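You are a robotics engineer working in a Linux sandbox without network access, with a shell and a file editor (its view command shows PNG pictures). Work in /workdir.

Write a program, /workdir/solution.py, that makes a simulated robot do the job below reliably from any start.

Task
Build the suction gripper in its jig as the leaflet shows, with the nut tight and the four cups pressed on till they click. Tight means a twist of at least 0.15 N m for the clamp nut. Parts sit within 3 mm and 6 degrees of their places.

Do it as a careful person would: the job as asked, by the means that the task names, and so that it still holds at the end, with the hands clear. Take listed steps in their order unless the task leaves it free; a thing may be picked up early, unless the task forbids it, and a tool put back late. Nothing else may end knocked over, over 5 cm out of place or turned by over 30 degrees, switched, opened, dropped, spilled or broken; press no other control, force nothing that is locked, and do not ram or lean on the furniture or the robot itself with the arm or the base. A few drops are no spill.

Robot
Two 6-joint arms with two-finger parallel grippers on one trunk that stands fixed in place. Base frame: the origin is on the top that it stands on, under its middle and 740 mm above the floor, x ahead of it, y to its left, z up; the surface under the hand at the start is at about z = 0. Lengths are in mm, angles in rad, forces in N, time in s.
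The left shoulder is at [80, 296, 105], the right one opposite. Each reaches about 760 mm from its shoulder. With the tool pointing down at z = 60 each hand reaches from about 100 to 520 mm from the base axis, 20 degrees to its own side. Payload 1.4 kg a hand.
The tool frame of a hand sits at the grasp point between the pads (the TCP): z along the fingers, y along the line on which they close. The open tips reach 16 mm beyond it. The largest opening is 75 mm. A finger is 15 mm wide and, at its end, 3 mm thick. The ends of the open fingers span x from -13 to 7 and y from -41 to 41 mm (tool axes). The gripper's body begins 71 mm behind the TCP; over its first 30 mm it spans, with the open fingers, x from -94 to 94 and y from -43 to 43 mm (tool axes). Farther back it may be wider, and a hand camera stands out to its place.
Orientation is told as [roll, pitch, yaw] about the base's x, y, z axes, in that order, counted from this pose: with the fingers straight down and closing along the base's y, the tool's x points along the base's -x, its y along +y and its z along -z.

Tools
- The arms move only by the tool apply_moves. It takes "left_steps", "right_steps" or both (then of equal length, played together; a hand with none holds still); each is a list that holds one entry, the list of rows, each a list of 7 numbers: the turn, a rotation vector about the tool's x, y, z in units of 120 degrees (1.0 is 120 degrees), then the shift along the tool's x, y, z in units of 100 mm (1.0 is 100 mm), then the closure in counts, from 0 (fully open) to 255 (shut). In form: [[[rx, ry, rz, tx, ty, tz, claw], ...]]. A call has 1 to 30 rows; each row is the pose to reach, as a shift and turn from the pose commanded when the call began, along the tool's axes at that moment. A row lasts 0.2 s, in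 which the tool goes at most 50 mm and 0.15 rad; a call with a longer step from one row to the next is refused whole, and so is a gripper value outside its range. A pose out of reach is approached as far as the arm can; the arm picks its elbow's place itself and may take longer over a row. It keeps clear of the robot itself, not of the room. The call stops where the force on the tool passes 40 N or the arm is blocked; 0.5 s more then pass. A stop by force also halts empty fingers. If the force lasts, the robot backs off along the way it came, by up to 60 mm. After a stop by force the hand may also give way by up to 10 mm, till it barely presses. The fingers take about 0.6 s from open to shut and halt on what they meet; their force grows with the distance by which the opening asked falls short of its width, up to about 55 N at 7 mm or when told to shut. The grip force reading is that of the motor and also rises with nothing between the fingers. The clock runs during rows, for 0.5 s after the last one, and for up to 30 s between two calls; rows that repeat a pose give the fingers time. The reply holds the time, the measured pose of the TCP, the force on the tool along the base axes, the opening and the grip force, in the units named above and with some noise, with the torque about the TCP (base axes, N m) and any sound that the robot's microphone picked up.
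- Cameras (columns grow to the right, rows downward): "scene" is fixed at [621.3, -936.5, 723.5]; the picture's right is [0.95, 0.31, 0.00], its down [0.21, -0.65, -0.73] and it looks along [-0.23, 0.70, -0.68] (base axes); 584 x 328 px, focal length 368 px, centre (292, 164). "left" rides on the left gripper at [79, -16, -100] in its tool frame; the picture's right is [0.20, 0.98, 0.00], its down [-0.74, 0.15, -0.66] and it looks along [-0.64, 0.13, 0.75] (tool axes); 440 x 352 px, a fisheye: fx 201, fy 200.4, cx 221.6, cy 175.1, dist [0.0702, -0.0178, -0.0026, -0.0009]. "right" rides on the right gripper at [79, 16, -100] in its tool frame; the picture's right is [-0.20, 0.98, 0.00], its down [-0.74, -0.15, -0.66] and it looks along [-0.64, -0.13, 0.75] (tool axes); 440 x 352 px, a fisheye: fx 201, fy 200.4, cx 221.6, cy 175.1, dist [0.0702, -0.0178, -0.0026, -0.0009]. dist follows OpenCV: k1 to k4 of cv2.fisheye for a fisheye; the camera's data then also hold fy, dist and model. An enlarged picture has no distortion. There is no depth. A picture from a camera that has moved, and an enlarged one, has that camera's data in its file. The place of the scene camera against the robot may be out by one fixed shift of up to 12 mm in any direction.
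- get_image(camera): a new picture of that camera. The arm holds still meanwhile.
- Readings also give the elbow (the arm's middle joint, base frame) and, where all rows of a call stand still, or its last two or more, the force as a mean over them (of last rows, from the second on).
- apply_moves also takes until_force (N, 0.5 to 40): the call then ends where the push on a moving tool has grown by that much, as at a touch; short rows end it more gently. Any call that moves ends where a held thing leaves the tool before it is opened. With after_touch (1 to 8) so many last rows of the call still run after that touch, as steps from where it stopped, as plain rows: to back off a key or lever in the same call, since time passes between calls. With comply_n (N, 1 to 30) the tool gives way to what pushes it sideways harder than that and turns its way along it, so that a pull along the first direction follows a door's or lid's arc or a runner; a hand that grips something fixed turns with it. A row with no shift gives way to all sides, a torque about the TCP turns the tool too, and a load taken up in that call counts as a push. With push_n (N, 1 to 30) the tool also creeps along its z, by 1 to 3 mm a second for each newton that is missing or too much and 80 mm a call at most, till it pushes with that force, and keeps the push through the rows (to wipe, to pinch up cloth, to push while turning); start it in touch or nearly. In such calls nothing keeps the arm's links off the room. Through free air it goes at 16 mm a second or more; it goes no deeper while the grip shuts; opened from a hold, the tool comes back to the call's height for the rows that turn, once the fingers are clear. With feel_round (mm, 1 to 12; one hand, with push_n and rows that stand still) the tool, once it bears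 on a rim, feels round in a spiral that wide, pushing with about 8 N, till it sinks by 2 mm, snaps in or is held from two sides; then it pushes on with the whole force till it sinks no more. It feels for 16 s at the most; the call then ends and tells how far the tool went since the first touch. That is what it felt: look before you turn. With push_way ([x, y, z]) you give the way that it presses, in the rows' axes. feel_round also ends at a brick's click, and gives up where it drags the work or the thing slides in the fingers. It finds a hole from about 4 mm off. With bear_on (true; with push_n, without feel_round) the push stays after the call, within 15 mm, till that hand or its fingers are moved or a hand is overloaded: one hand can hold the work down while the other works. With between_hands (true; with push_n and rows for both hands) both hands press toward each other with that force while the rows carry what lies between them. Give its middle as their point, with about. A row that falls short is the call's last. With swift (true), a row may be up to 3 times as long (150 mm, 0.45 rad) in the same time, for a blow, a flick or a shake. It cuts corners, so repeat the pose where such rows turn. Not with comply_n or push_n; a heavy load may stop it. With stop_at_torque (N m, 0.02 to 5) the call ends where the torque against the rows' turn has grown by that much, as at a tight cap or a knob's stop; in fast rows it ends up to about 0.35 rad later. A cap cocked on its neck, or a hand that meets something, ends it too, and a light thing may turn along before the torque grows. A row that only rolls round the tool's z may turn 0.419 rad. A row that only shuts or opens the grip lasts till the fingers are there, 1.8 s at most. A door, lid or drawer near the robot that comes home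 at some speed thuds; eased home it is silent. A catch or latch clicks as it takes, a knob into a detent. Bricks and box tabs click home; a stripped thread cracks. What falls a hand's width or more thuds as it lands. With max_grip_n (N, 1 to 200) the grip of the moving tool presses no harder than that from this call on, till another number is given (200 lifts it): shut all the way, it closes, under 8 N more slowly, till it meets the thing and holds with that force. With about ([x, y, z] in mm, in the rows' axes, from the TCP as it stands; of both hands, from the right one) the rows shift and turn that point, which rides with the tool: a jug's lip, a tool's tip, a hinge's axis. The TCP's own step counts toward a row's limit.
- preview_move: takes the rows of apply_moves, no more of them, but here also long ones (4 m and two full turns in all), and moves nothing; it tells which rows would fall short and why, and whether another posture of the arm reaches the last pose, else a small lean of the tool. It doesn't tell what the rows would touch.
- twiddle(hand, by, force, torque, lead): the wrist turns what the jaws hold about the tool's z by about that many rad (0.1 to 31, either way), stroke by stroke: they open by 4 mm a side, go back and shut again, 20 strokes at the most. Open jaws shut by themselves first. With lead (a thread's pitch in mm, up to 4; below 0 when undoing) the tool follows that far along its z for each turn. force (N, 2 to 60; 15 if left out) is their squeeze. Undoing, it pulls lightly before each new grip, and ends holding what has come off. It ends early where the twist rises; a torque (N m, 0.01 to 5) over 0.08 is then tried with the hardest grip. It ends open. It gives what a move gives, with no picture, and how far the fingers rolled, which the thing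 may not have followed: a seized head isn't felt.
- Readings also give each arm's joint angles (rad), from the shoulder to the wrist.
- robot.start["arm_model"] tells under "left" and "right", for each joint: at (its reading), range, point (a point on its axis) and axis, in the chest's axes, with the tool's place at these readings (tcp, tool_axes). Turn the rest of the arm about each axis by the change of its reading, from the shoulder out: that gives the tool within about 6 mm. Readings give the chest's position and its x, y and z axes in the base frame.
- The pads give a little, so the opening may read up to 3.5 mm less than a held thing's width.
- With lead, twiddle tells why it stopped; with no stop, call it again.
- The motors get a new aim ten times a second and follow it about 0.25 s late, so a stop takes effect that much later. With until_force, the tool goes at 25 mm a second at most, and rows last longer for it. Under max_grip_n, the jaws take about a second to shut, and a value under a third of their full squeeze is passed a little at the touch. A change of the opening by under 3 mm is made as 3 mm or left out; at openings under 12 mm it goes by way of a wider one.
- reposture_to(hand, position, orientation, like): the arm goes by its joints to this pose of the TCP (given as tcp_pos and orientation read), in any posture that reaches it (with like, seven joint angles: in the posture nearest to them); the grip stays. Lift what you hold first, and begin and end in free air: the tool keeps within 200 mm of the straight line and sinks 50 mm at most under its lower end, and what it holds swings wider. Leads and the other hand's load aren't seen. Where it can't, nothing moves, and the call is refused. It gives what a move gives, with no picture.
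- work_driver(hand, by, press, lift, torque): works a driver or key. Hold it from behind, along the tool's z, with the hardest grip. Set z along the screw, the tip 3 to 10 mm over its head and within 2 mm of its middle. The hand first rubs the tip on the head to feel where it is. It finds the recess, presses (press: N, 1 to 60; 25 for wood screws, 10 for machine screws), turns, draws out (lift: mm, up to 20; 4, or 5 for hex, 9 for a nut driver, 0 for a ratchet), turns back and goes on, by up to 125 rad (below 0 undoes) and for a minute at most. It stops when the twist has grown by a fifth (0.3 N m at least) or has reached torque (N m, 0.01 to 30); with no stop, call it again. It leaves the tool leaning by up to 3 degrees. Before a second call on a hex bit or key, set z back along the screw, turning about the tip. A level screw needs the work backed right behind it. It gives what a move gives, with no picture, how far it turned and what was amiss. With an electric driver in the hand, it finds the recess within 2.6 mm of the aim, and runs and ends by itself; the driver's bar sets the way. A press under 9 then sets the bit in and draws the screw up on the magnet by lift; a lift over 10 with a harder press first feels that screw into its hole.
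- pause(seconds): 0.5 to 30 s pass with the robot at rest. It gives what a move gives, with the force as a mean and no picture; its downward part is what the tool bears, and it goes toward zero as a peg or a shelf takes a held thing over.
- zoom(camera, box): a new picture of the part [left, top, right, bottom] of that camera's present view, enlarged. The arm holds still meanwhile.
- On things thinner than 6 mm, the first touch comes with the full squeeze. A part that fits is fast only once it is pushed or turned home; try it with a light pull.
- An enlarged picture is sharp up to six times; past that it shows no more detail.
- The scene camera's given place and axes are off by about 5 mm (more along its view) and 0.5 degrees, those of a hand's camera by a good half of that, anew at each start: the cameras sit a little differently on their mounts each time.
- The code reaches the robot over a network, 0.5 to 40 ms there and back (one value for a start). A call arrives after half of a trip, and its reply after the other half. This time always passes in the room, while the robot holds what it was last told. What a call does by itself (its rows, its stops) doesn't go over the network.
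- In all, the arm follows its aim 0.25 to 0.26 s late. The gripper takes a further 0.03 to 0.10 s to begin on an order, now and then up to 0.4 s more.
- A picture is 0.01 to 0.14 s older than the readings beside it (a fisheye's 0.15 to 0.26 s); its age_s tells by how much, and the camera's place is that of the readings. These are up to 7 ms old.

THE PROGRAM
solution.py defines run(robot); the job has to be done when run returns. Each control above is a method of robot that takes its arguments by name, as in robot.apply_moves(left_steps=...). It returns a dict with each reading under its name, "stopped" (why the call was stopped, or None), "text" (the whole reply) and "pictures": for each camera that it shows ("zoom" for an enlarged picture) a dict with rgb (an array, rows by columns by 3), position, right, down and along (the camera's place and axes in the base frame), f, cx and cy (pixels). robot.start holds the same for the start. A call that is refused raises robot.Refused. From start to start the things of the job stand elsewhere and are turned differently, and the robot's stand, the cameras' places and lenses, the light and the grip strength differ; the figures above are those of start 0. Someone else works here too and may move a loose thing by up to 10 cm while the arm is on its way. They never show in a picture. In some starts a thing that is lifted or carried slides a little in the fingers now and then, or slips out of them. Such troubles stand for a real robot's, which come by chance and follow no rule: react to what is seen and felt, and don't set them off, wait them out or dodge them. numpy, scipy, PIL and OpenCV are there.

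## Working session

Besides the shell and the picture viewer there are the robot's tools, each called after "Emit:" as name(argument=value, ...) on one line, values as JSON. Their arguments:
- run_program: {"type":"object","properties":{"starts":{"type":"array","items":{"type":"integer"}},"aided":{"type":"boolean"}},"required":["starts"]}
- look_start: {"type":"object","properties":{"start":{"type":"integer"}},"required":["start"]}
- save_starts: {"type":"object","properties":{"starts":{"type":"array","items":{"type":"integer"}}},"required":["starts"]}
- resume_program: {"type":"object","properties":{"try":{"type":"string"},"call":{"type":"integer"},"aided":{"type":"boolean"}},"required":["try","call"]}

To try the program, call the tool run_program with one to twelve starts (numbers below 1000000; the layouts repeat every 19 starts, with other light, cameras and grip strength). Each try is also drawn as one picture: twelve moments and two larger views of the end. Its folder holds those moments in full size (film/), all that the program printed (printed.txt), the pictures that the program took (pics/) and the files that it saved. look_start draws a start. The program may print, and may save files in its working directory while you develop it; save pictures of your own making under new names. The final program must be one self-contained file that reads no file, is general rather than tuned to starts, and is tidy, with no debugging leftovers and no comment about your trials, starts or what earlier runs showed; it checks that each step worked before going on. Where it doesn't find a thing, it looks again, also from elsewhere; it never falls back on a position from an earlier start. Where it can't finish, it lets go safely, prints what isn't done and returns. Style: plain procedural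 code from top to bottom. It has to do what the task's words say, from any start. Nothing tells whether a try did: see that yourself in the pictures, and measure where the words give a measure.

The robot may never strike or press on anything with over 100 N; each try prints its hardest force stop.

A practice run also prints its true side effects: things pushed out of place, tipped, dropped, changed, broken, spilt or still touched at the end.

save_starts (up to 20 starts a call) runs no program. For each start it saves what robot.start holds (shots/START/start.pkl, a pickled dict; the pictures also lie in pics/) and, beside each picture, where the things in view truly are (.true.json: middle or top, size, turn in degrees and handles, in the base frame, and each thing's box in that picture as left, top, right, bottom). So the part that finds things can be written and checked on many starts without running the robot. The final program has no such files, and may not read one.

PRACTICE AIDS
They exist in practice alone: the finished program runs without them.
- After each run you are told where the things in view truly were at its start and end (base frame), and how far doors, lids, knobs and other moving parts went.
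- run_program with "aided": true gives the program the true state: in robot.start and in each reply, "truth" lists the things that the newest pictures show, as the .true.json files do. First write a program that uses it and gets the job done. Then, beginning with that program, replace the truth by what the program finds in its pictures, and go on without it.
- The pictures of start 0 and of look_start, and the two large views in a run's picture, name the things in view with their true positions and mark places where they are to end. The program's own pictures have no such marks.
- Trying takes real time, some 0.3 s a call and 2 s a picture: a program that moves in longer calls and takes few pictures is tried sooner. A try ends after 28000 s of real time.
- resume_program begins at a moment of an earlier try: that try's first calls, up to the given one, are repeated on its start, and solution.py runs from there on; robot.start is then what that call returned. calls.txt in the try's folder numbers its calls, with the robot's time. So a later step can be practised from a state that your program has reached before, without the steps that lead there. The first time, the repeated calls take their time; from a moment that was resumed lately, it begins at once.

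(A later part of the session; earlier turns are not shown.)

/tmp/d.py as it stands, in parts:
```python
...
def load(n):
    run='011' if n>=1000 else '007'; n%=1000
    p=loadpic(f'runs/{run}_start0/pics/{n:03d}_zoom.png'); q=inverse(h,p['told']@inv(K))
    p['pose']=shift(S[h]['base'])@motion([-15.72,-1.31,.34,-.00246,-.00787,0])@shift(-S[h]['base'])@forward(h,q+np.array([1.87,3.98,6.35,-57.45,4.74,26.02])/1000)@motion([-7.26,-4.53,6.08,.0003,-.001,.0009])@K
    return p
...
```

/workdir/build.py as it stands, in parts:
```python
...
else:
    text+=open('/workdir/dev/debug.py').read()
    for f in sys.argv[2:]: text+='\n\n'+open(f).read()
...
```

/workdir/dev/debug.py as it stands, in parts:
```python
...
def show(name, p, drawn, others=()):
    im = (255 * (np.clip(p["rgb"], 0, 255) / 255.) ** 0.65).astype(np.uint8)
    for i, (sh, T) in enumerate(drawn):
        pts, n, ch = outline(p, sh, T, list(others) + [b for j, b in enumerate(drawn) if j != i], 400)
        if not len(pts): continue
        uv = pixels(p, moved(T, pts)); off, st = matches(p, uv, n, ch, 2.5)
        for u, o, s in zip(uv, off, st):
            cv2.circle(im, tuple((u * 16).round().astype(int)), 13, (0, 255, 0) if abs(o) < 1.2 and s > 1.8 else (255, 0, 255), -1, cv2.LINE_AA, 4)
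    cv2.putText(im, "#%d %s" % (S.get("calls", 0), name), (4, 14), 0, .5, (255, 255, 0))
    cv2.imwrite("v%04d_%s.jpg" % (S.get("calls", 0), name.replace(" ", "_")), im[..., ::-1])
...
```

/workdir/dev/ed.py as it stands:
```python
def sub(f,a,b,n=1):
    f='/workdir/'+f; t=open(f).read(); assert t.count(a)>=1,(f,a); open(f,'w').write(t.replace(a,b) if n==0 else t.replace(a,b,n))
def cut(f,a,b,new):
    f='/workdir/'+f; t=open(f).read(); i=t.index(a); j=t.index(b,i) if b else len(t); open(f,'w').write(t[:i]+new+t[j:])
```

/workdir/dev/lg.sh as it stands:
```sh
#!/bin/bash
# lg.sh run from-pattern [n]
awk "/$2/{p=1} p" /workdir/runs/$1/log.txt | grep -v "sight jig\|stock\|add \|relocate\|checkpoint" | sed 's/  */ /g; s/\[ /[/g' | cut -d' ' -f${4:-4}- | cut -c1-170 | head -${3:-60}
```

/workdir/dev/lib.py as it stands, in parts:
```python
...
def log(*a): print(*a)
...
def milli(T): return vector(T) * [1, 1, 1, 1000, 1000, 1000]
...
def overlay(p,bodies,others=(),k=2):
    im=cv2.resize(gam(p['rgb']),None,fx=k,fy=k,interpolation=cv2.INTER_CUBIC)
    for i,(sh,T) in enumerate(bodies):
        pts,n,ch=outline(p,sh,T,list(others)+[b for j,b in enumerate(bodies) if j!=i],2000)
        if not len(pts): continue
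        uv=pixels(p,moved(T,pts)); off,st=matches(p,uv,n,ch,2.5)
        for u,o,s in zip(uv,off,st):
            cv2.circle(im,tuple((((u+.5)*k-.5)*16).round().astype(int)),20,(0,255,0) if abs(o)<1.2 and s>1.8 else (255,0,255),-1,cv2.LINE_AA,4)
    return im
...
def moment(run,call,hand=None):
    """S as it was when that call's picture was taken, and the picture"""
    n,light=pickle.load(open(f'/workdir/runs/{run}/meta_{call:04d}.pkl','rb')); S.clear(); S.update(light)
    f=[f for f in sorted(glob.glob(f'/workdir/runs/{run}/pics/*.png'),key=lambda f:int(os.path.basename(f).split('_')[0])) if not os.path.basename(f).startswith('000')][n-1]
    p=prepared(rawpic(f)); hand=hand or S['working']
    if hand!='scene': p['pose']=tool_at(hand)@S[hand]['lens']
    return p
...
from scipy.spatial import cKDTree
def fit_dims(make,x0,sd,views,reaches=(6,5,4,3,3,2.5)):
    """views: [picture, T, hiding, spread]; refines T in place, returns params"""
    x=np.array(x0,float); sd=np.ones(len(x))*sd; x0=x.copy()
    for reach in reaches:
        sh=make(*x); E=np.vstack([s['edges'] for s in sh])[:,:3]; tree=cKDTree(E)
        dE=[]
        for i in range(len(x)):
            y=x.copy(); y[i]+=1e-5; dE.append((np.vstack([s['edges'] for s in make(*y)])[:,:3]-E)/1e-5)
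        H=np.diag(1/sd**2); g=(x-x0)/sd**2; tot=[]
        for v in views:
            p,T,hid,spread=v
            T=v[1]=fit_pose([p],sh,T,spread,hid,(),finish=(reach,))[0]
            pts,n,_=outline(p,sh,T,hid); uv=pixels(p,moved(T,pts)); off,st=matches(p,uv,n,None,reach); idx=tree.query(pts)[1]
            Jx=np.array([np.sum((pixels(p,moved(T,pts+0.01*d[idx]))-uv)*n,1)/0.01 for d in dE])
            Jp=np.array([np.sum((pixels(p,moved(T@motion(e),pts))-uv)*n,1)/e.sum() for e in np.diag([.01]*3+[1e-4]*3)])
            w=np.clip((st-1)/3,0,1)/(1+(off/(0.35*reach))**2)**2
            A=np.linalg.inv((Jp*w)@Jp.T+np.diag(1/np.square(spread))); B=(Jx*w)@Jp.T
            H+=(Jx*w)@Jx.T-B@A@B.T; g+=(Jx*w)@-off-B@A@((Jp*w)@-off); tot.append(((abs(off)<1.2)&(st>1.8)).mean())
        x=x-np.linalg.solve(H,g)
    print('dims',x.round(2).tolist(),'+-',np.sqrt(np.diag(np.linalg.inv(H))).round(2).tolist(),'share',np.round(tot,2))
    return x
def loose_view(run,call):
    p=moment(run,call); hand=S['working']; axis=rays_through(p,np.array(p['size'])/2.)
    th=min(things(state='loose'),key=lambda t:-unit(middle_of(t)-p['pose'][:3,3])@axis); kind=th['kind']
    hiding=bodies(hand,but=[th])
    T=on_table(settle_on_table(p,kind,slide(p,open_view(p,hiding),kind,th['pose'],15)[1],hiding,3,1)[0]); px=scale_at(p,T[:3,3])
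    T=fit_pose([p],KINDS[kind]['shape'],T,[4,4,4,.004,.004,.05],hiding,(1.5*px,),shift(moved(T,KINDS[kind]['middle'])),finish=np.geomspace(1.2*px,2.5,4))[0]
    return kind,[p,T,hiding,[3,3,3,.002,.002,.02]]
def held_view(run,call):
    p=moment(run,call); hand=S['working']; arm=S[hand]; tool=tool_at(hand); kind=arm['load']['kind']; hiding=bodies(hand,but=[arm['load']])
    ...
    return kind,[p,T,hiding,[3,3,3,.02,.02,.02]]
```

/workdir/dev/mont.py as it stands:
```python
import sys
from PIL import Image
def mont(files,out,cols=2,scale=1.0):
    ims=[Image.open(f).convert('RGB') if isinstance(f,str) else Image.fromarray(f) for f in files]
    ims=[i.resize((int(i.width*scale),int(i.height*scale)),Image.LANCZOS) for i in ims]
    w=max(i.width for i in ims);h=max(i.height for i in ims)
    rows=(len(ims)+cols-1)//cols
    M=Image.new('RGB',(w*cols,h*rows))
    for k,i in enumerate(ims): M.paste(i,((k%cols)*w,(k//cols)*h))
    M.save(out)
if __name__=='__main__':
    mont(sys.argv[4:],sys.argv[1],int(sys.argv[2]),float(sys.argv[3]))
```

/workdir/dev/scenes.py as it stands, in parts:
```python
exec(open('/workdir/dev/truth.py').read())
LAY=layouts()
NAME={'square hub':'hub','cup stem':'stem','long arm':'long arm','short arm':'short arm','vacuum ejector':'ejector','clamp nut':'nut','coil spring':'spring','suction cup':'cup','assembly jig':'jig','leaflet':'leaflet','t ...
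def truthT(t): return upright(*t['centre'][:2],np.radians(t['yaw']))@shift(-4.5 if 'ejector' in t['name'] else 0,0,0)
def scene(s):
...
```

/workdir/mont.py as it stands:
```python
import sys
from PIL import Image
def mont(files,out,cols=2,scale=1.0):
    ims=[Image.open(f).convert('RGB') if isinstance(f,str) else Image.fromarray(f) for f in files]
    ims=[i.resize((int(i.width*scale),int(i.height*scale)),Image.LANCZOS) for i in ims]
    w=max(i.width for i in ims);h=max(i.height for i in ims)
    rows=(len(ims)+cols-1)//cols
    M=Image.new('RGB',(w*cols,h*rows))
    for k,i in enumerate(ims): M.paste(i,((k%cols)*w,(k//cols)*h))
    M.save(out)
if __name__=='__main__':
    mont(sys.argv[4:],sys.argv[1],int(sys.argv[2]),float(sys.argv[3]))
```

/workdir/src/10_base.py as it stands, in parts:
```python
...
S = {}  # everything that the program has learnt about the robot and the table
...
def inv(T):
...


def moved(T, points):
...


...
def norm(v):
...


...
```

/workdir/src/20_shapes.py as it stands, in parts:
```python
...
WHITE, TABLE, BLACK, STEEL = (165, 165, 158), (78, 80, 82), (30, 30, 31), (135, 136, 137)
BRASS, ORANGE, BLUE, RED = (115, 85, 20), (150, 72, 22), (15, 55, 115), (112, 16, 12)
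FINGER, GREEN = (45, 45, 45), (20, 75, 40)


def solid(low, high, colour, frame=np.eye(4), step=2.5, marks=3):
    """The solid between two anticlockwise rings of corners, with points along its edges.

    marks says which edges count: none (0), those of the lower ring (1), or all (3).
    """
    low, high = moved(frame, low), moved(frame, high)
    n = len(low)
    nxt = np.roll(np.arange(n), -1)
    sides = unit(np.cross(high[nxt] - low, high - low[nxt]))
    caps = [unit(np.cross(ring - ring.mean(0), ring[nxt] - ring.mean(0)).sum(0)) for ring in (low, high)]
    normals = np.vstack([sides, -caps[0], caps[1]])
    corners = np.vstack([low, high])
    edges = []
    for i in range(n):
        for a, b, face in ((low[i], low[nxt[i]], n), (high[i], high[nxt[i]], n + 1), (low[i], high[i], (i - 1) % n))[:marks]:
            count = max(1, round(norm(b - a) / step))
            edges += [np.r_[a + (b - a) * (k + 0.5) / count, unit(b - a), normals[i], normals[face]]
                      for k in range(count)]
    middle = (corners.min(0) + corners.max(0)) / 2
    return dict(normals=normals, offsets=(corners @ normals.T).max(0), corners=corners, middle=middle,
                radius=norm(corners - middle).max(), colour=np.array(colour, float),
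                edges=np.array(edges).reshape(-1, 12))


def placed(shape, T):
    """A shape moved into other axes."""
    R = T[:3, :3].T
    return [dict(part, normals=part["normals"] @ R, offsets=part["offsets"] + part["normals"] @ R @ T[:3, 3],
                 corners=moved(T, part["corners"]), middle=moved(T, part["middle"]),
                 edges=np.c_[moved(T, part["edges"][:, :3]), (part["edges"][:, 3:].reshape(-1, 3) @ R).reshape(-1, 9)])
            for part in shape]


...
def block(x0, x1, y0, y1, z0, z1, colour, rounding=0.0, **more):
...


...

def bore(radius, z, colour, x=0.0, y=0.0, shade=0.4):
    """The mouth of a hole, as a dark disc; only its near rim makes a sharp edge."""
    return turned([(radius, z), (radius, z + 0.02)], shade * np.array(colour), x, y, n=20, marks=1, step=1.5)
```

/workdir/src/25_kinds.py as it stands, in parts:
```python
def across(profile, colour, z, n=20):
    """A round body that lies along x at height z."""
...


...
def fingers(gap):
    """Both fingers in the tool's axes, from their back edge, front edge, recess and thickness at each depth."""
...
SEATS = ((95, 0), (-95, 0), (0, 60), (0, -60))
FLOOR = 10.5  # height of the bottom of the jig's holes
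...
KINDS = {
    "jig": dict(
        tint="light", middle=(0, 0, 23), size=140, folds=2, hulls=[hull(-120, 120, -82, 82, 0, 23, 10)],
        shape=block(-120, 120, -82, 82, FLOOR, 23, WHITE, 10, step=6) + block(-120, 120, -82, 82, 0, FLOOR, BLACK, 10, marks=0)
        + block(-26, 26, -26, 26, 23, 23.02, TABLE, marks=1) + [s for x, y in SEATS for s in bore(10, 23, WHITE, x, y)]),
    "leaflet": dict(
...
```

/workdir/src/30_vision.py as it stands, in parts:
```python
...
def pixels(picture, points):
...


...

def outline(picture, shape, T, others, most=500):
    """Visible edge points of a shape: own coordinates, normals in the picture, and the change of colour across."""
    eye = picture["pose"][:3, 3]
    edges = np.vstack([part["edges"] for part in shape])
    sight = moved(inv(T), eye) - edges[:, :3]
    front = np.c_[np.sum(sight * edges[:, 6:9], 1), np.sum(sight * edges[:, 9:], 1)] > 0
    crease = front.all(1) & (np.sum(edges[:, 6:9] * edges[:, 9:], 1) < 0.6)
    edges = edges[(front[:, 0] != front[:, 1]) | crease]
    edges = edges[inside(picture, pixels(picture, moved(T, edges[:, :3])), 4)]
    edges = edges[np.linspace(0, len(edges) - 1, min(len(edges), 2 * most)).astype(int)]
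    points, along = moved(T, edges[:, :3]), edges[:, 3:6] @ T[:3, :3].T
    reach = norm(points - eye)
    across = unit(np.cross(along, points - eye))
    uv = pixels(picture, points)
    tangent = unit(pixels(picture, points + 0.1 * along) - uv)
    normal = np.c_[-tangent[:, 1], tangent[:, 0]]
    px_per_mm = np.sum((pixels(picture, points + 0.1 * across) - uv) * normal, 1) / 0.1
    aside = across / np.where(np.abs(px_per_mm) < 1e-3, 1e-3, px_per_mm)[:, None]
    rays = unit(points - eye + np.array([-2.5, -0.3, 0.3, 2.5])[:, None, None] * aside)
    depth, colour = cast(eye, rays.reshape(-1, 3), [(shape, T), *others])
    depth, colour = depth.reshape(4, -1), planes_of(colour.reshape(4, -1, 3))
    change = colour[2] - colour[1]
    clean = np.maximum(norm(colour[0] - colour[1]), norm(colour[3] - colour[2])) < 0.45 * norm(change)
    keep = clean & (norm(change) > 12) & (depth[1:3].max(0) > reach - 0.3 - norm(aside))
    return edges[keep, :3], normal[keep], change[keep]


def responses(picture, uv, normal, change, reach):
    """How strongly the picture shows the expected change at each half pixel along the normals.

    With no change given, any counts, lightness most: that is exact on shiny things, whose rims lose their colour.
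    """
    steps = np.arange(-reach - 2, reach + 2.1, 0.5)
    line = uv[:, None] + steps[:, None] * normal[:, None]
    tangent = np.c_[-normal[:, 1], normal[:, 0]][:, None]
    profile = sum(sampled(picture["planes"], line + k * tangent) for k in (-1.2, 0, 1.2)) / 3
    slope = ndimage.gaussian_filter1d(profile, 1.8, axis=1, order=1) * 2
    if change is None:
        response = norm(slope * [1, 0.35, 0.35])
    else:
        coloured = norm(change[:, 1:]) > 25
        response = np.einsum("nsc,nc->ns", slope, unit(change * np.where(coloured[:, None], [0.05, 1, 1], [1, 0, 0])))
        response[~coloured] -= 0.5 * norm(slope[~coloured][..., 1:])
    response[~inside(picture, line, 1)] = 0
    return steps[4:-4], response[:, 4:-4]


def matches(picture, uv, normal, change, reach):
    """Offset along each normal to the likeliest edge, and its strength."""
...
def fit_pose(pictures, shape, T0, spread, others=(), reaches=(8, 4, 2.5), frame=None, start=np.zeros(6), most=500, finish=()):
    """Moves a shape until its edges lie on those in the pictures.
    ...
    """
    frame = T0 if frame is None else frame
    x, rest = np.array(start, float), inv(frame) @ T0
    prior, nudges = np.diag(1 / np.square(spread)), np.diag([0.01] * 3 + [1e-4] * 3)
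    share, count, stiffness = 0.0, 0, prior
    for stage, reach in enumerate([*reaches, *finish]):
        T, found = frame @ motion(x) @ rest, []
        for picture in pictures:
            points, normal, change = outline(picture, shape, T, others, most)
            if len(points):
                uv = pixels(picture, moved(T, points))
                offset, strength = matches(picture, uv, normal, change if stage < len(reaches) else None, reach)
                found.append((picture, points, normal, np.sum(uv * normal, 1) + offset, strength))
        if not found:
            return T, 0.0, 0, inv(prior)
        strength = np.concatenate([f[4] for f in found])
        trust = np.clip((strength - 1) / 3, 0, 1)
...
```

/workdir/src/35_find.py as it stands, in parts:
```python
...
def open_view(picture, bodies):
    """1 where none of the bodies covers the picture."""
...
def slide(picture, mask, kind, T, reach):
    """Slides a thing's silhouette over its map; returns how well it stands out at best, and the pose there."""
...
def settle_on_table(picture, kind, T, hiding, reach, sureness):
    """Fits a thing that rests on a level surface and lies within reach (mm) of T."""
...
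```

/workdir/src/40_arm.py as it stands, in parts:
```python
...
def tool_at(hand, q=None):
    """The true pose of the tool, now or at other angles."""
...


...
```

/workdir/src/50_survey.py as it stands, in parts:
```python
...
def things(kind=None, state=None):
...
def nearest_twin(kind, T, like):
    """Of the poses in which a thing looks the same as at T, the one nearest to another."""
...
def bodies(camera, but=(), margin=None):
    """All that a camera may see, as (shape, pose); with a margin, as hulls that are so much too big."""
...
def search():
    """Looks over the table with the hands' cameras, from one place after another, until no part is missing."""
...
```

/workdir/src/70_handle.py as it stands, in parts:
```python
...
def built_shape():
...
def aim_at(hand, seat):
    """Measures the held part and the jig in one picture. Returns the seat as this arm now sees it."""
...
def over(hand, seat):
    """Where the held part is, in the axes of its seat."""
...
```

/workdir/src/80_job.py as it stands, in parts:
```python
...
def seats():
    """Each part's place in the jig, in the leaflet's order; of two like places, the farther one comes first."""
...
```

```bash
cd /workdir; cat > /tmp/e.py <<'EOF'
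exec(open('/workdir/dev/ed.py').read())
f='src/20_shapes.py'
sub(f,'step=2.5, marks=3):','step=2.5, marks=3, sunk=0.0):')
sub(f,'''or all (3).
''','''or all (3).
    sunk says how much lower they truly lie, as at the foot of a chamfer.
''')
sub(f,'normals[i], normals[face]]','normals[i], normals[face], sunk]')
sub(f,'reshape(-1, 12))','reshape(-1, 13))')
sub(f,'(part["edges"][:, 3:].reshape(-1, 3) @ R).reshape(-1, 9)])','(part["edges"][:, 3:12].reshape(-1, 3) @ R).reshape(-1, 9),\n                             part["edges"][:, 12]])')
sub(f,'shade=0.4):','shade=0.4, sunk=0.0):')
sub(f,'marks=1, step=1.5)','marks=1, step=1.5, sunk=sunk)')
sub(f,'"""The mouth of a hole, as a dark disc; only its near rim makes a sharp edge."""','"""The mouth of a hole, as a dark disc."""')
f='src/30_vision.py'
sub(f,'edges[:, 9:]','edges[:, 9:12]',0)
sub(f,'''def outline(picture, shape, T, others, most=500):
    """Visible edge points of a shape: own coordinates, normals in the picture, and the change of colour across."""''','''def outline(picture, shape, T, others, most=500, faint=False):
    """Visible edge points of a shape: own coordinates, normals in the picture, and the change of colour across.

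    With faint, it includes the stretches of the silhouette that have much the colour of what lies behind.
    """''')
cut(f,'    clean = np.maximum','def responses','''    clean = np.maximum(norm(colour[0] - colour[1]), norm(colour[3] - colour[2])) < 0.45 * np.maximum(norm(change), 12)
    marked = (norm(change) > 12) | (faint & (np.ptp(depth[1:3], axis=0) > 4))
    keep = clean & marked & (depth[1:3].max(0) > reach - 0.3 - norm(aside))
    return edges[keep, :3] - edges[keep, 12:] * [0, 0, 1], normal[keep], change[keep]


''')
sub(f,'outline(picture, shape, T, others, most)','outline(picture, shape, T, others, most, stage >= len(reaches))')
f='dev/lib.py'
sub(f,"sh=make(*x); E=np.vstack([s['edges'] for s in sh])[:,:3]","sh=make(*x); E=pts_of(sh)")
sub(f,"np.vstack([s['edges'] for s in make(*y)])[:,:3]","pts_of(make(*y))")
sub(f,"def fit_dims","def pts_of(sh): E=np.vstack([s['edges'] for s in sh]); return E[:,:3]-E[:,12:]*[0,0,1]\ndef fit_dims")
sub(f,"pts,n,_=outline(p,sh,T,hid)","pts,n,_=outline(p,sh,T,hid,faint=True)")
sub(f,"if j!=i],2000)\n        if not len(pts): continue\n        uv=pixels(p,moved(T,pts)); off,st=matches(p,uv,n,ch,2.5)","if j!=i],2000,True)\n        if not len(pts): continue\n        uv=pixels(p,moved(T,pts)); off,st=matches(p,uv,n,None,2.5)")
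sub('dev/debug.py','if j != i], 400)','if j != i], 400, True)')
sub('dev/debug.py','matches(p, uv, n, ch, 2.5)','matches(p, uv, n, None, 2.5)')
open('/workdir/dev/lib.py','a').write('''def calls(run,pat): return [int(l.split('#')[1].split()[0]) for l in open(f'/workdir/runs/{run}/log.txt') if re.search(pat,l)]
def sheet(ims,cols=3,size=440):
    ims=[cv2.resize(i,(size,size),interpolation=cv2.INTER_AREA) for i in ims]; ims+=[ims[0]*0]*(-len(ims)%cols)
    cv2.imwrite('/tmp/m.png',np.vstack([np.hstack(ims[i:i+cols]) for i in range(0,len(ims),cols)])[...,::-1])
''')
EOF
python3 /tmp/e.py; cat > /tmp/a.py <<'EOF'
exec(open('/workdir/dev/lib.py').read())
V=[]
for r in ('023_start3','023_start15','023_start7','023_start0'):
    for c in calls(r,'sight jig (left|right)')[:17:3]:
        p=moment(r,c); h=S['working']; hid=[(fingers(75),tool_at(h))]
        T,sh,_,_=fit_pose([p],KINDS['jig']['shape'],S['jig']['pose'],[20,20,20,.1,.1,.1],hid,np.geomspace(20,2.5,6))
        if sh>.8: V.append([p,T,hid,[3,3,3,.02,.02,.02]])
print(len(V))
def make(a,b,r,s,w,s2,X,Y,ro):
    return block(-a,a,-b,b,FLOOR,23,WHITE,ro,step=6.1)+block(-120,120,-82,82,0,FLOOR,BLACK,10,marks=0)+block(-w,w,-w,w,23,23.02,BLACK,marks=1,sunk=s2,step=2.45)+[q for x,y in ((X,0),(-X,0),(0,Y),(0,-Y)) for q in bore(r,23,WHITE,x,y,sunk=s)]
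x=fit_dims(make,[120,82,9.3,1.5,25.3,1.5,95,60,10],[.5,.5,.5,.7,.5,.7,.001,.001,1],V,(4,3,2.5,2.5))
sheet([overlay(v[0],[(make(*x),v[1])],v[2],2) for v in V[:12:6]],2,700)
EOF
python3 /tmp/a.py
```

```text
20
dims [119.92, 81.92, 9.44, 0.87, 25.43, 1.09, 95.0, 60.0, 9.97] +- [0.06, 0.05, 0.05, 0.08, 0.08, 0.14, 0.0, 0.0, 0.16] share [1.   1.   1.   1.   1.   0.99 1.   1.   1.   1.   1.   1.   1.   1.   1.   0.99 1.   1.   1.   0.99]
```

View /tmp/m.png

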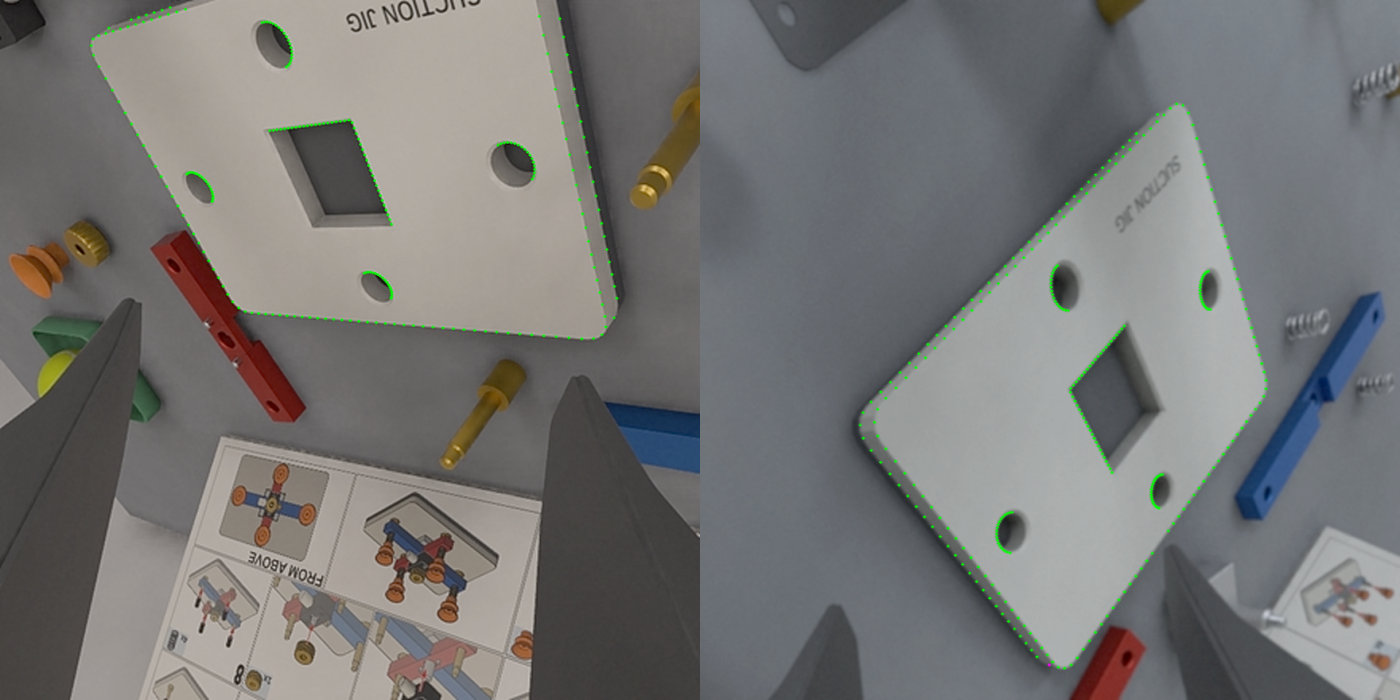

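```bash
cd /workdir; cat > /tmp/e.py <<'EOF'
exec(open('/workdir/dev/ed.py').read())
sub('src/25_kinds.py','''+ block(-26, 26, -26, 26, 23, 23.02, TABLE, marks=1) + [s for x, y in SEATS for s in bore(10, 23, WHITE, x, y)]),''',
'''+ block(-25.4, 25.4, -25.4, 25.4, 23, 23.02, DARK, marks=1, sunk=1)
        + [s for x, y in SEATS for s in bore(9.4, 23, WHITE, x, y, sunk=0.9)]),''')
sub('src/20_shapes.py','FINGER, GREEN = (45, 45, 45), (20, 75, 40)','FINGER, DARK, GREEN = (45, 45, 45), (60, 60, 60), (20, 75, 40)')
EOF
python3 /tmp/e.py; cat > /tmp/a.py <<'EOF'
exec(open('/workdir/dev/lib.py').read())
ims=[]
def peek(*a): return P
def log(*a):
    if 'in hand' in a[0]: print(*a,end=' ')
for r,cs in (('023_start0',(85,98,111,124)),('023_start7',(93,116,119)),('023_start3',calls('023_start3','   down')[:1])):
  for c in cs:
    if r=='023_start3': c+=1
    P=moment(r,c); h=S['working']; arm=S[h]
    seat=nearest_twin('hub',seats()[0][1],tool_at(h)@arm['grip'])
    seen=aim_at(h,seat); print(r,c,milli(over(h,seen)))
    if c in (85,119): ims.append(overlay(P,[(built_shape(),seen@inv(seat)@S['jig']['pose']),(KINDS['hub']['shape'],tool_at(h)@arm['grip'])],[(fingers(arm['gap']),tool_at(h))],2))
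sheet(ims,2,800)
EOF
python3 /tmp/a.py
```

```text
   in hand 0.67 [-0.03  0.07 -0.21 -5.91 20.11 -2.82] 445 023_start0 85 [ 0.45 -0.14 16.35  1.87  1.9   5.28]
   in hand 0.65 [-0.22  0.02  0.11 -5.37 28.56 -5.8 ] 445 023_start0 98 [ 0.14 -0.75 16.49  4.63 13.81  6.18]
   in hand 0.76 [ 0.72  0.3  -1.15 -3.29  4.05  6.96] 444 023_start0 111 [  0.11  -0.49  17.72   0.33 -10.33  -5.55]
   in hand 0.63 [-0.01  0.09 -0.27 -5.91 23.11  0.26] 441 023_start0 124 [ 0.4  -0.73 17.67  5.03  7.45 -0.92]
   in hand 0.81 [-0.26 -0.08 -0.17 -0.52 -2.38 -0.25] 492 023_start7 93 [  0.78  -0.99  14.81  -2.32 -12.24   1.37]
   in hand 0.84 [-0.29 -0.05 -0.16  0.73 -2.98  0.69] 492 023_start7 116 [  1.73  -0.91  16.27  -8.39 -18.7   -0.96]
   in hand 0.84 [ 0.25  0.06 -0.7   0.07 -1.12  0.99] 492 023_start7 119 [ 0.14  0.48  0.17 -4.95 -2.4  -1.87]
   in hand 0.82 [ 0.26  0.01 -0.72  1.18 -1.99 -0.71] 508 023_start3 133 [ 0.96  1.43 -0.64 -6.52 -1.54 -1.27]
```

View /tmp/m.png

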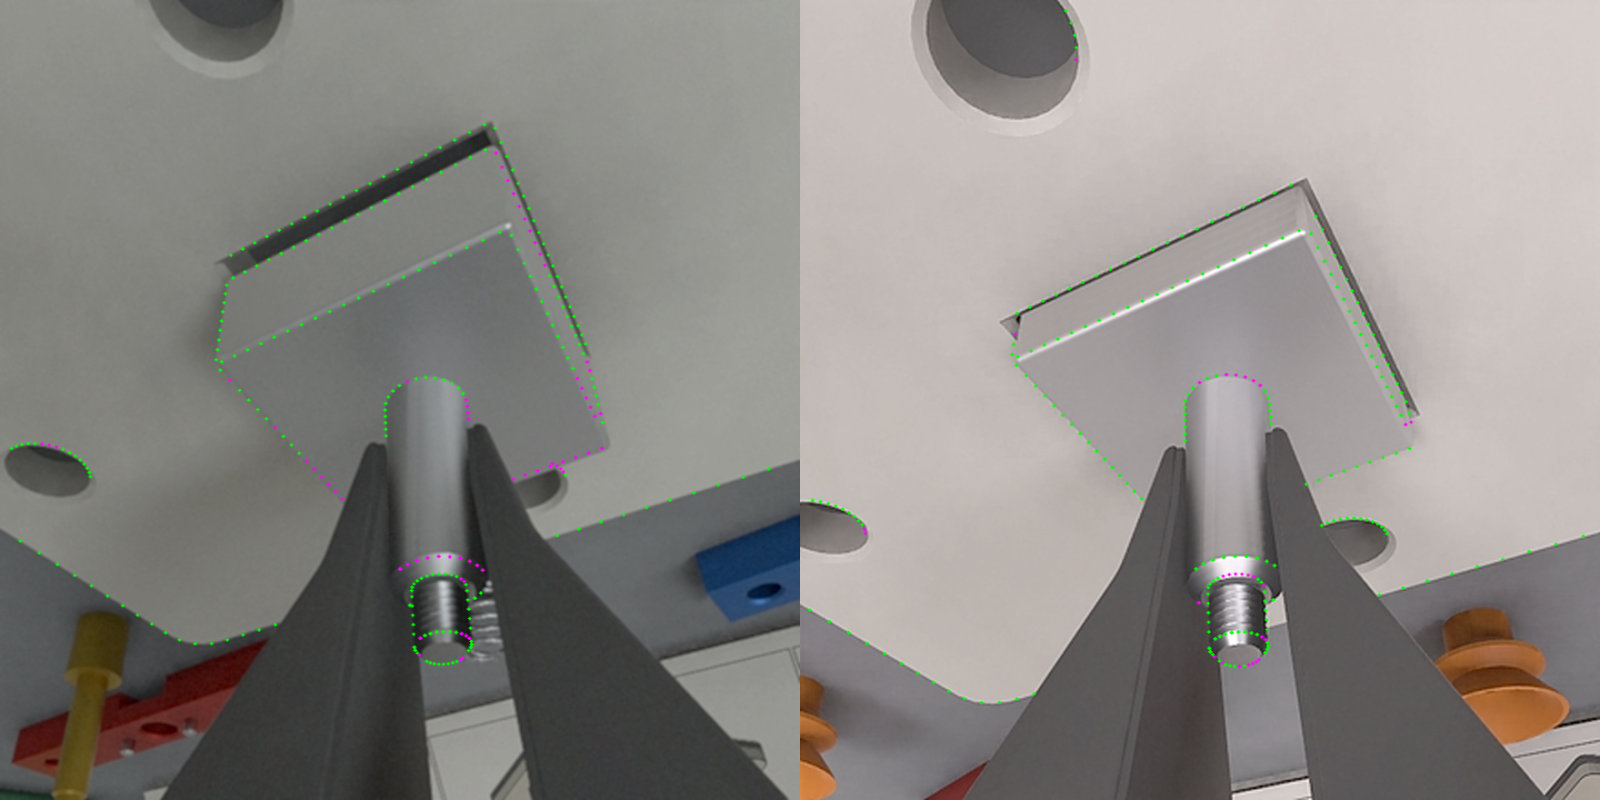

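```bash
cd /workdir; for r in 023_start3 023_start7 023_start15; do echo $r; dev/lg.sh $r "before 0" 900 4 | awk '/ plan /{k=$3" "$4; f=1} /in hand/{if(f){print k, $0}; f=0} /down/{d=$0; getline; getline; j=$0; print "      ", d, "|", j}' | sed 's/\[[^]]*\]$//; s/jig [0-9.]* [0-9]*//' | cut -c1-150; done; dev/lg.sh 023_start15 "before 3" 6; grep -h "stock.*stem" runs/023_start15/log.txt | cut -c1-200 | head -5
```

```text
023_start3
hub [152.23 #102 in hand 0.75 [-0.31 -0.13 -0.02 -5.84 7.52 -2.19] 482
       #132 down [0.66 0.26 -0.96 -4.43 2.15 0.64] [1.6 0.6 1.9] | #133  [-0.55 -0.19 0.48 2.46 -0.04 1.1 ] 
stem [297.69 #147 in hand 0.84 [-0.69 -0.05 -0.16 -1.86 -0.02 0.07] 616
       #159 down [0.15 0.42 -0.89 -1.3 2.92 -0.89] [0.3 0. 2.5] | #160  [0.11 -0.18 -0.09 -2.04 -1.04 -4.46] 
stem [437.32 #174 in hand 0.8 [-0.81 -0.04 0.4 -1.61 2.68 0.96] 625
       #188 down [0.29 -0.41 0.05 -2.14 0.87 -0. ] [0.8 0.7 2.2] | #189  [0.2 0.38 0.17 -0.08 -0.41 -0.77] 
stem [212.51 #202 in hand 0.77 [-1.17 -0.09 -1.16 -3.37 -4.91 2.42] 618
       #213 down [1.11 -0.1 -0.55 -3.61 0.29 -3.18] [1.2 -0.1 2.1] | #214  [-0.42 -0.45 0.13 0.21 -0.31 -0.57] 
stem [283.31 #227 in hand 0.73 [0.11 -0.04 -0.44 -1.36 -2.26 2.95] 546
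       #232 down [0.63 -0.44 0.06 0.58 0.52 -3.94] [-0.1 0. 4. ] | #233  [0.52 -0.08 0.17 1.46 -0.21 -1.18] 
long arm #247 in hand 0.97 [0.63 0.05 0.23 3.02 -5.45 -0.19] 234
       #261 down [0.14 -0.29 -0.62 7.66 0.27 -0.66] [4.3 0.4 4.5] | #262  [0.51 0.6 -0.5 0.7 0.87 2.1 ] 
short arm #276 in hand 0.92 [-1.49 -0.22 0.36 -5.16 -4.75 -11.23] 435
       #283 down [-0.52 -0.93 -0.91 0.44 -0.96 -2.72] [1. 1.3 3.2] | #284  [0.94 -0.36 -0.63 -0.12 -3.13 -1.8 ] 
023_start7
hub [269.1 #88 in hand 0.71 [0.05 -0.18 -0.95 -6.39 8.88 -2.96] 499
       #118 down [0.58 -0.11 -0.96 -3.09 -2.02 0.34] [2.3 -0.2 2.5] | #119  [-0.25 1.17 0.45 1.68 -0.42 2.35] 
stem [182.79 #133 in hand 0.76 [-0.44 -0.16 0.4 -4.56 0.87 1.33] 627
       #139 down [0.41 0.3 -0.31 0.77 1.08 0.39] [1.9 0.4 3. ] | #140  [0.39 -0.22 0.32 0.3 -0.42 1.7 ] 
stem [85.34 #153 in hand 0.89 [0.21 -0.14 0.66 -4.08 7.4 -0.73] 682
       #189 down [0.73 -0.37 -0.33 0.94 -0.77 -1.36] [4.3 1.7 3.5] | #190  [-0.06 1.71 0.49 0.18 -0.81 1.5 ] 
stem [217.85 #203 in hand 0.91 [-0.38 -0.2 -0.34 -2.72 -1.98 -0.49] 620
       #208 down [-0.14 0.13 0.28 0.24 -1.1 -1.88] [2.1 1.4 3.4] | #209  [1.01 0.59 -0.79 0.29 0.04 4.93] 
stem [354.45 #222 in hand 0.91 [-0.48 -0.15 -0.33 -6.48 -0.59 0.6 ] 617
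       #227 down [1.03 0.86 0.01 2.62 -1.47 2.21] [3.4 0.4 4.4] | #228  [1.42 0.58 -0.55 -1.16 -0.1 1.66] 
long arm #243 in hand 0.96 [0.94 -0.09 0.28 2.82 -3.97 -0.26] 224
       #253 down [0.36 -0.08 -0.73 -1.49 -1.26 -3.33] [2.2 0.8 3.1] | #254  [0.75 -0.04 -0.35 0.11 0.94 -1.48] 
short arm #268 in hand 0.93 [-0.81 -0.25 0.25 0.28 -6.09 5.64] 446
       #273 down [-0.59 -0.26 -1.26 0.38 -0.79 0.13] [2. 0.4 1.9] | #274  [0.86 0.62 -0.23 2.46 2.62 4.37] 
ejector [465.49 #288 in hand 0.9 [-0.92 -0.36 0.02 0.07 -5.26 2.31] 632
       #298 down [0.51 -0.08 -0.91 -4.47 -0.14 -2.82] [4.8 0.5 3.5] | #299  [0.74 0.05 -0.87 -0.1 -2.82 0.47] 
023_start15
hub [422.73 #127 in hand 0.7 [0.21 0.17 -0.26 4.17 6.01 0.49] 516
       #145 down [0.4 -0.15 -1.1 7.8 -3.42 -1.8 ] [1.3 -1.1 3.1] | #146  [-0.69 0.3 0.83 0.65 -2.49 -0.4 ] 
stem [183.2 #160 in hand 0.92 [-0.02 0.11 -1.14 0.07 -9.39 2.75] 617
       #177 down [0.28 0.39 -0.57 0.09 3.32 -4.44] [0.5 -0.2 2.7] | #178  [0. -0.2 -0.17 -0.22 -1.18 -0.62] 
stem [287.59 #192 in hand 0.9 [-0.31 0.11 -0.96 0.37 -7.38 1.77] 621
       #206 down [0.11 0.19 -0.35 -2.22 -1.34 -0.38] [1.2 -1.4 4.6] | #207  [-1.33 0.9 0.29 -0.03 -1.06 0.41] 
#211 search left [242.49 -13.97 0. ] ['stem']
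#213 search left [343.2 -170.81 0. ] ['stem']
#215 search left [370.67 111.96 0. ] ['stem']
#217 search left [121.3 64.52 0. ] ['stem']
#219 search left [217.91 -226.24 0. ] ['stem']
#221 search left [422.79 283.92 0. ] ['stem']
  49   13 #16 stock scene stem [(0.97, 0.85, 183, 572), (0.94, 0.88, 277, 642)]
 229  153 #61 stock left stem []
 232  156 #63 stock left stem []
 235  159 #65 stock left stem []
 240  161 #67 stock left stem []
```

```bash
cd /workdir; cat > /tmp/a.py <<'EOF'
exec(open('/workdir/dev/lib.py').read())
ims=[]
p=moment('023_start3',288); th=things('ejector')[0]; hid=bodies('right',but=[th])
T,s=settle_on_table(p,'ejector',slide(p,open_view(p,hid),'ejector',th['pose'],18)[1],hid,3,1); print(s)
uv=pixels(p,T[:3,3]).astype(int); im=overlay(p,[(KINDS['ejector']['shape'],T)],hid,4); ims.append(im[max(uv[1]*4-260,0):uv[1]*4+260,uv[0]*4-260:uv[0]*4+260])
for f,c in ((loose_view,279),(held_view,296),(loose_view,233),(loose_view,259),(held_view,271)):
    k,v=f('023_start7',c); ims.append(overlay(v[0],[(KINDS[k]['shape'],v[1])],v[2],2))
sheet(ims,3,540)
EOF
python3 /tmp/a.py
```

```text
0.5279187817258884
```

View /tmp/m.png

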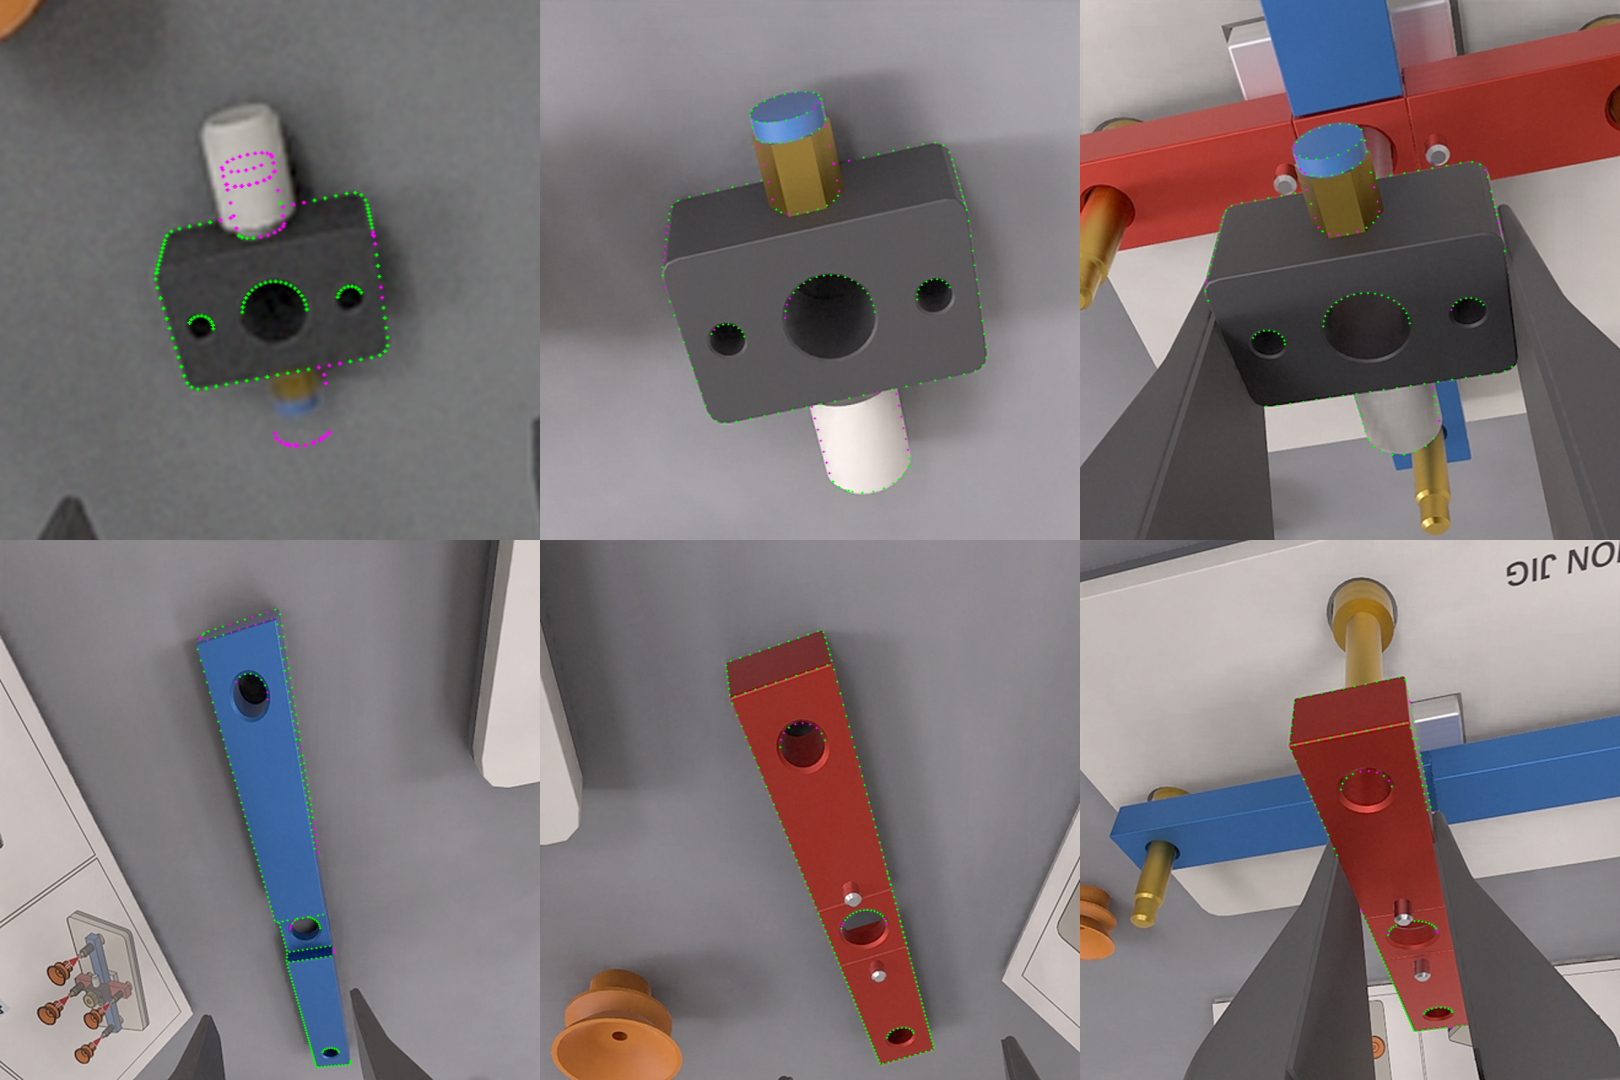

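```bash
cd /workdir; cat > /tmp/a.py <<'EOF'
exec(open('/workdir/dev/lib.py').read())
V=[loose_view('023_start7',279)[1],held_view('023_start7',296)[1],held_view('023_start7',288)[1]]
def make(a,b,h,ro,rs,xs,rf,xf,rb,xb,r,s,r2):
    return block(-a,a,-b,b,0,h,BLACK,ro,step=2.43)+across([(rs,15),(rs,xs-1.1),(rs-1,xs)],WHITE,11)+across([(rf,xf),(rf,-15)],BRASS,11)+across([(rb,xb),(rb,xf)],BLUE,11)+bore(r,h,BLACK,sunk=s)+bore(r2,h,BLACK,0,17,sunk=s)+bore(r2,h,BLACK,0,-17,sunk=s)
fit_dims(make,[15,24,22,3,8,38,5.5,-26,5.5,-29,7.3,.5,2.8],[.3,.01,.3,1,.5,1,.5,1,.5,1,.3,.4,.3],V)
V=[loose_view('023_start7',259)[1],held_view('023_start7',271)[1],loose_view('023_start3',calls('023_start3','measure short')[0])[1],held_view('023_start3',276)[1]]
def make(w,l,n,h,r,r2,s):
    return block(-w,w,-l,-n,0,h,RED,step=2.43)+block(-w,w,n,l,0,h,RED,step=2.43)+block(-w,w,-n,n,8,h,RED,step=2.43)+bore(r,h,RED,sunk=s)+bore(r2,h,RED,0,60,sunk=s)+bore(r2,h,RED,0,-60,sunk=s)
fit_dims(make,[12,75,12.5,16,7.4,5.4,.8],[.3,.01,.3,.3,.3,.3,.4],V)
EOF
python3 /tmp/a.py
cat > /tmp/a.py <<'EOF'
exec(open('/workdir/dev/lib.py').read()); exec(open('/workdir/dev/scenes.py').read())
print(type(LAY), [k for k in (LAY[0][0] if isinstance(LAY[0],list) else LAY[0])][:20])
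EOF
python3 /tmp/a.py; cat dev/truth.py
```

```text
dims [14.86, 24.0, 22.06, 2.75, 8.08, 37.53, 5.53, -26.04, 5.58, -29.15, 7.37, 0.35, 2.88] +- [0.06, 0.01, 0.15, 0.14, 0.04, 0.16, 0.07, 0.06, 0.04, 0.07, 0.05, 0.14, 0.06] share [0.89 0.91 0.91]
dims [11.98, 75.0, 12.5, 15.83, 7.68, 5.53, 0.33] +- [0.04, 0.01, 0.3, 0.14, 0.1, 0.08, 0.14] share [0.96 0.94 0.98 0.9 ]
<class 'collections.defaultdict'> ['name', 'centre', 'size', 'yaw', 'tilt', 'foot_top_z', 'box']
import glob,json,collections,numpy as np
def layouts():
    L=collections.defaultdict(list)
    for f in glob.glob('/workdir/shots/*/pics/*.true.json'):
        s=int(f.split('/')[3])%19
        d=json.load(open(f))
        for t in (d if isinstance(d,list) else d['things']):
            if not any(u['name']==t['name'] and np.hypot(*(np.array(u['centre'])-t['centre'])[:2])<8 for u in L[s]): L[s].append(t)
    return L
```

```bash
cd /workdir; cat > /tmp/a.py <<'EOF'
exec(open('/workdir/dev/lib.py').read()); exec(open('/workdir/dev/scenes.py').read())
W=pickle.load(open('/workdir/dev/worlds.pkl','rb'))
im=np.full((900,1400,3),255,np.uint8); col={'hub':(100,100,100),'stem':(180,150,0),'long arm':(0,0,255),'short arm':(255,0,0),'ejector':(0,0,0),'nut':(200,0,200),'spring':(0,200,200),'cup':(255,130,0),'tray':(0,160,0),'leaflet':(0,0,0),'jig':(0,0,0)}
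for s in range(19):
    J=[t for t in LAY[s] if 'jig' in t['name']]
    if not J: print('nojig',s,end=' '); continue
    J=inv(truthT(J[0]))
    for t in LAY[s]:
        k=next((v for n,v in NAME.items() if n in t['name']),None)
        if k: p=moved(J,t['centre']); cv2.circle(im,(int(700+p[0]),int(450-p[1])),5,col[k],-1)
    for b in ([60,300,0],[60,-300,0]): p=moved(J,b); cv2.circle(im,(int(700+p[0]),int(450-p[1])),9,(0,0,0),1)
for x in range(-600,601,100): cv2.line(im,(700+x,0),(700+x,900),(220,220,220)); cv2.line(im,(0,450+x),(1400,450+x),(220,220,220))
cv2.imwrite('/tmp/m.png',cv2.resize(im,None,fx=.7,fy=.7,interpolation=cv2.INTER_AREA)[...,::-1])
EOF
python3 /tmp/a.py
```

```text
nojig 0 nojig 2 nojig 3 nojig 4 nojig 5 nojig 6 nojig 8 nojig 9 nojig 10 nojig 11 nojig 12 nojig 13 nojig 14 nojig 15 nojig 17 nojig 18 
```

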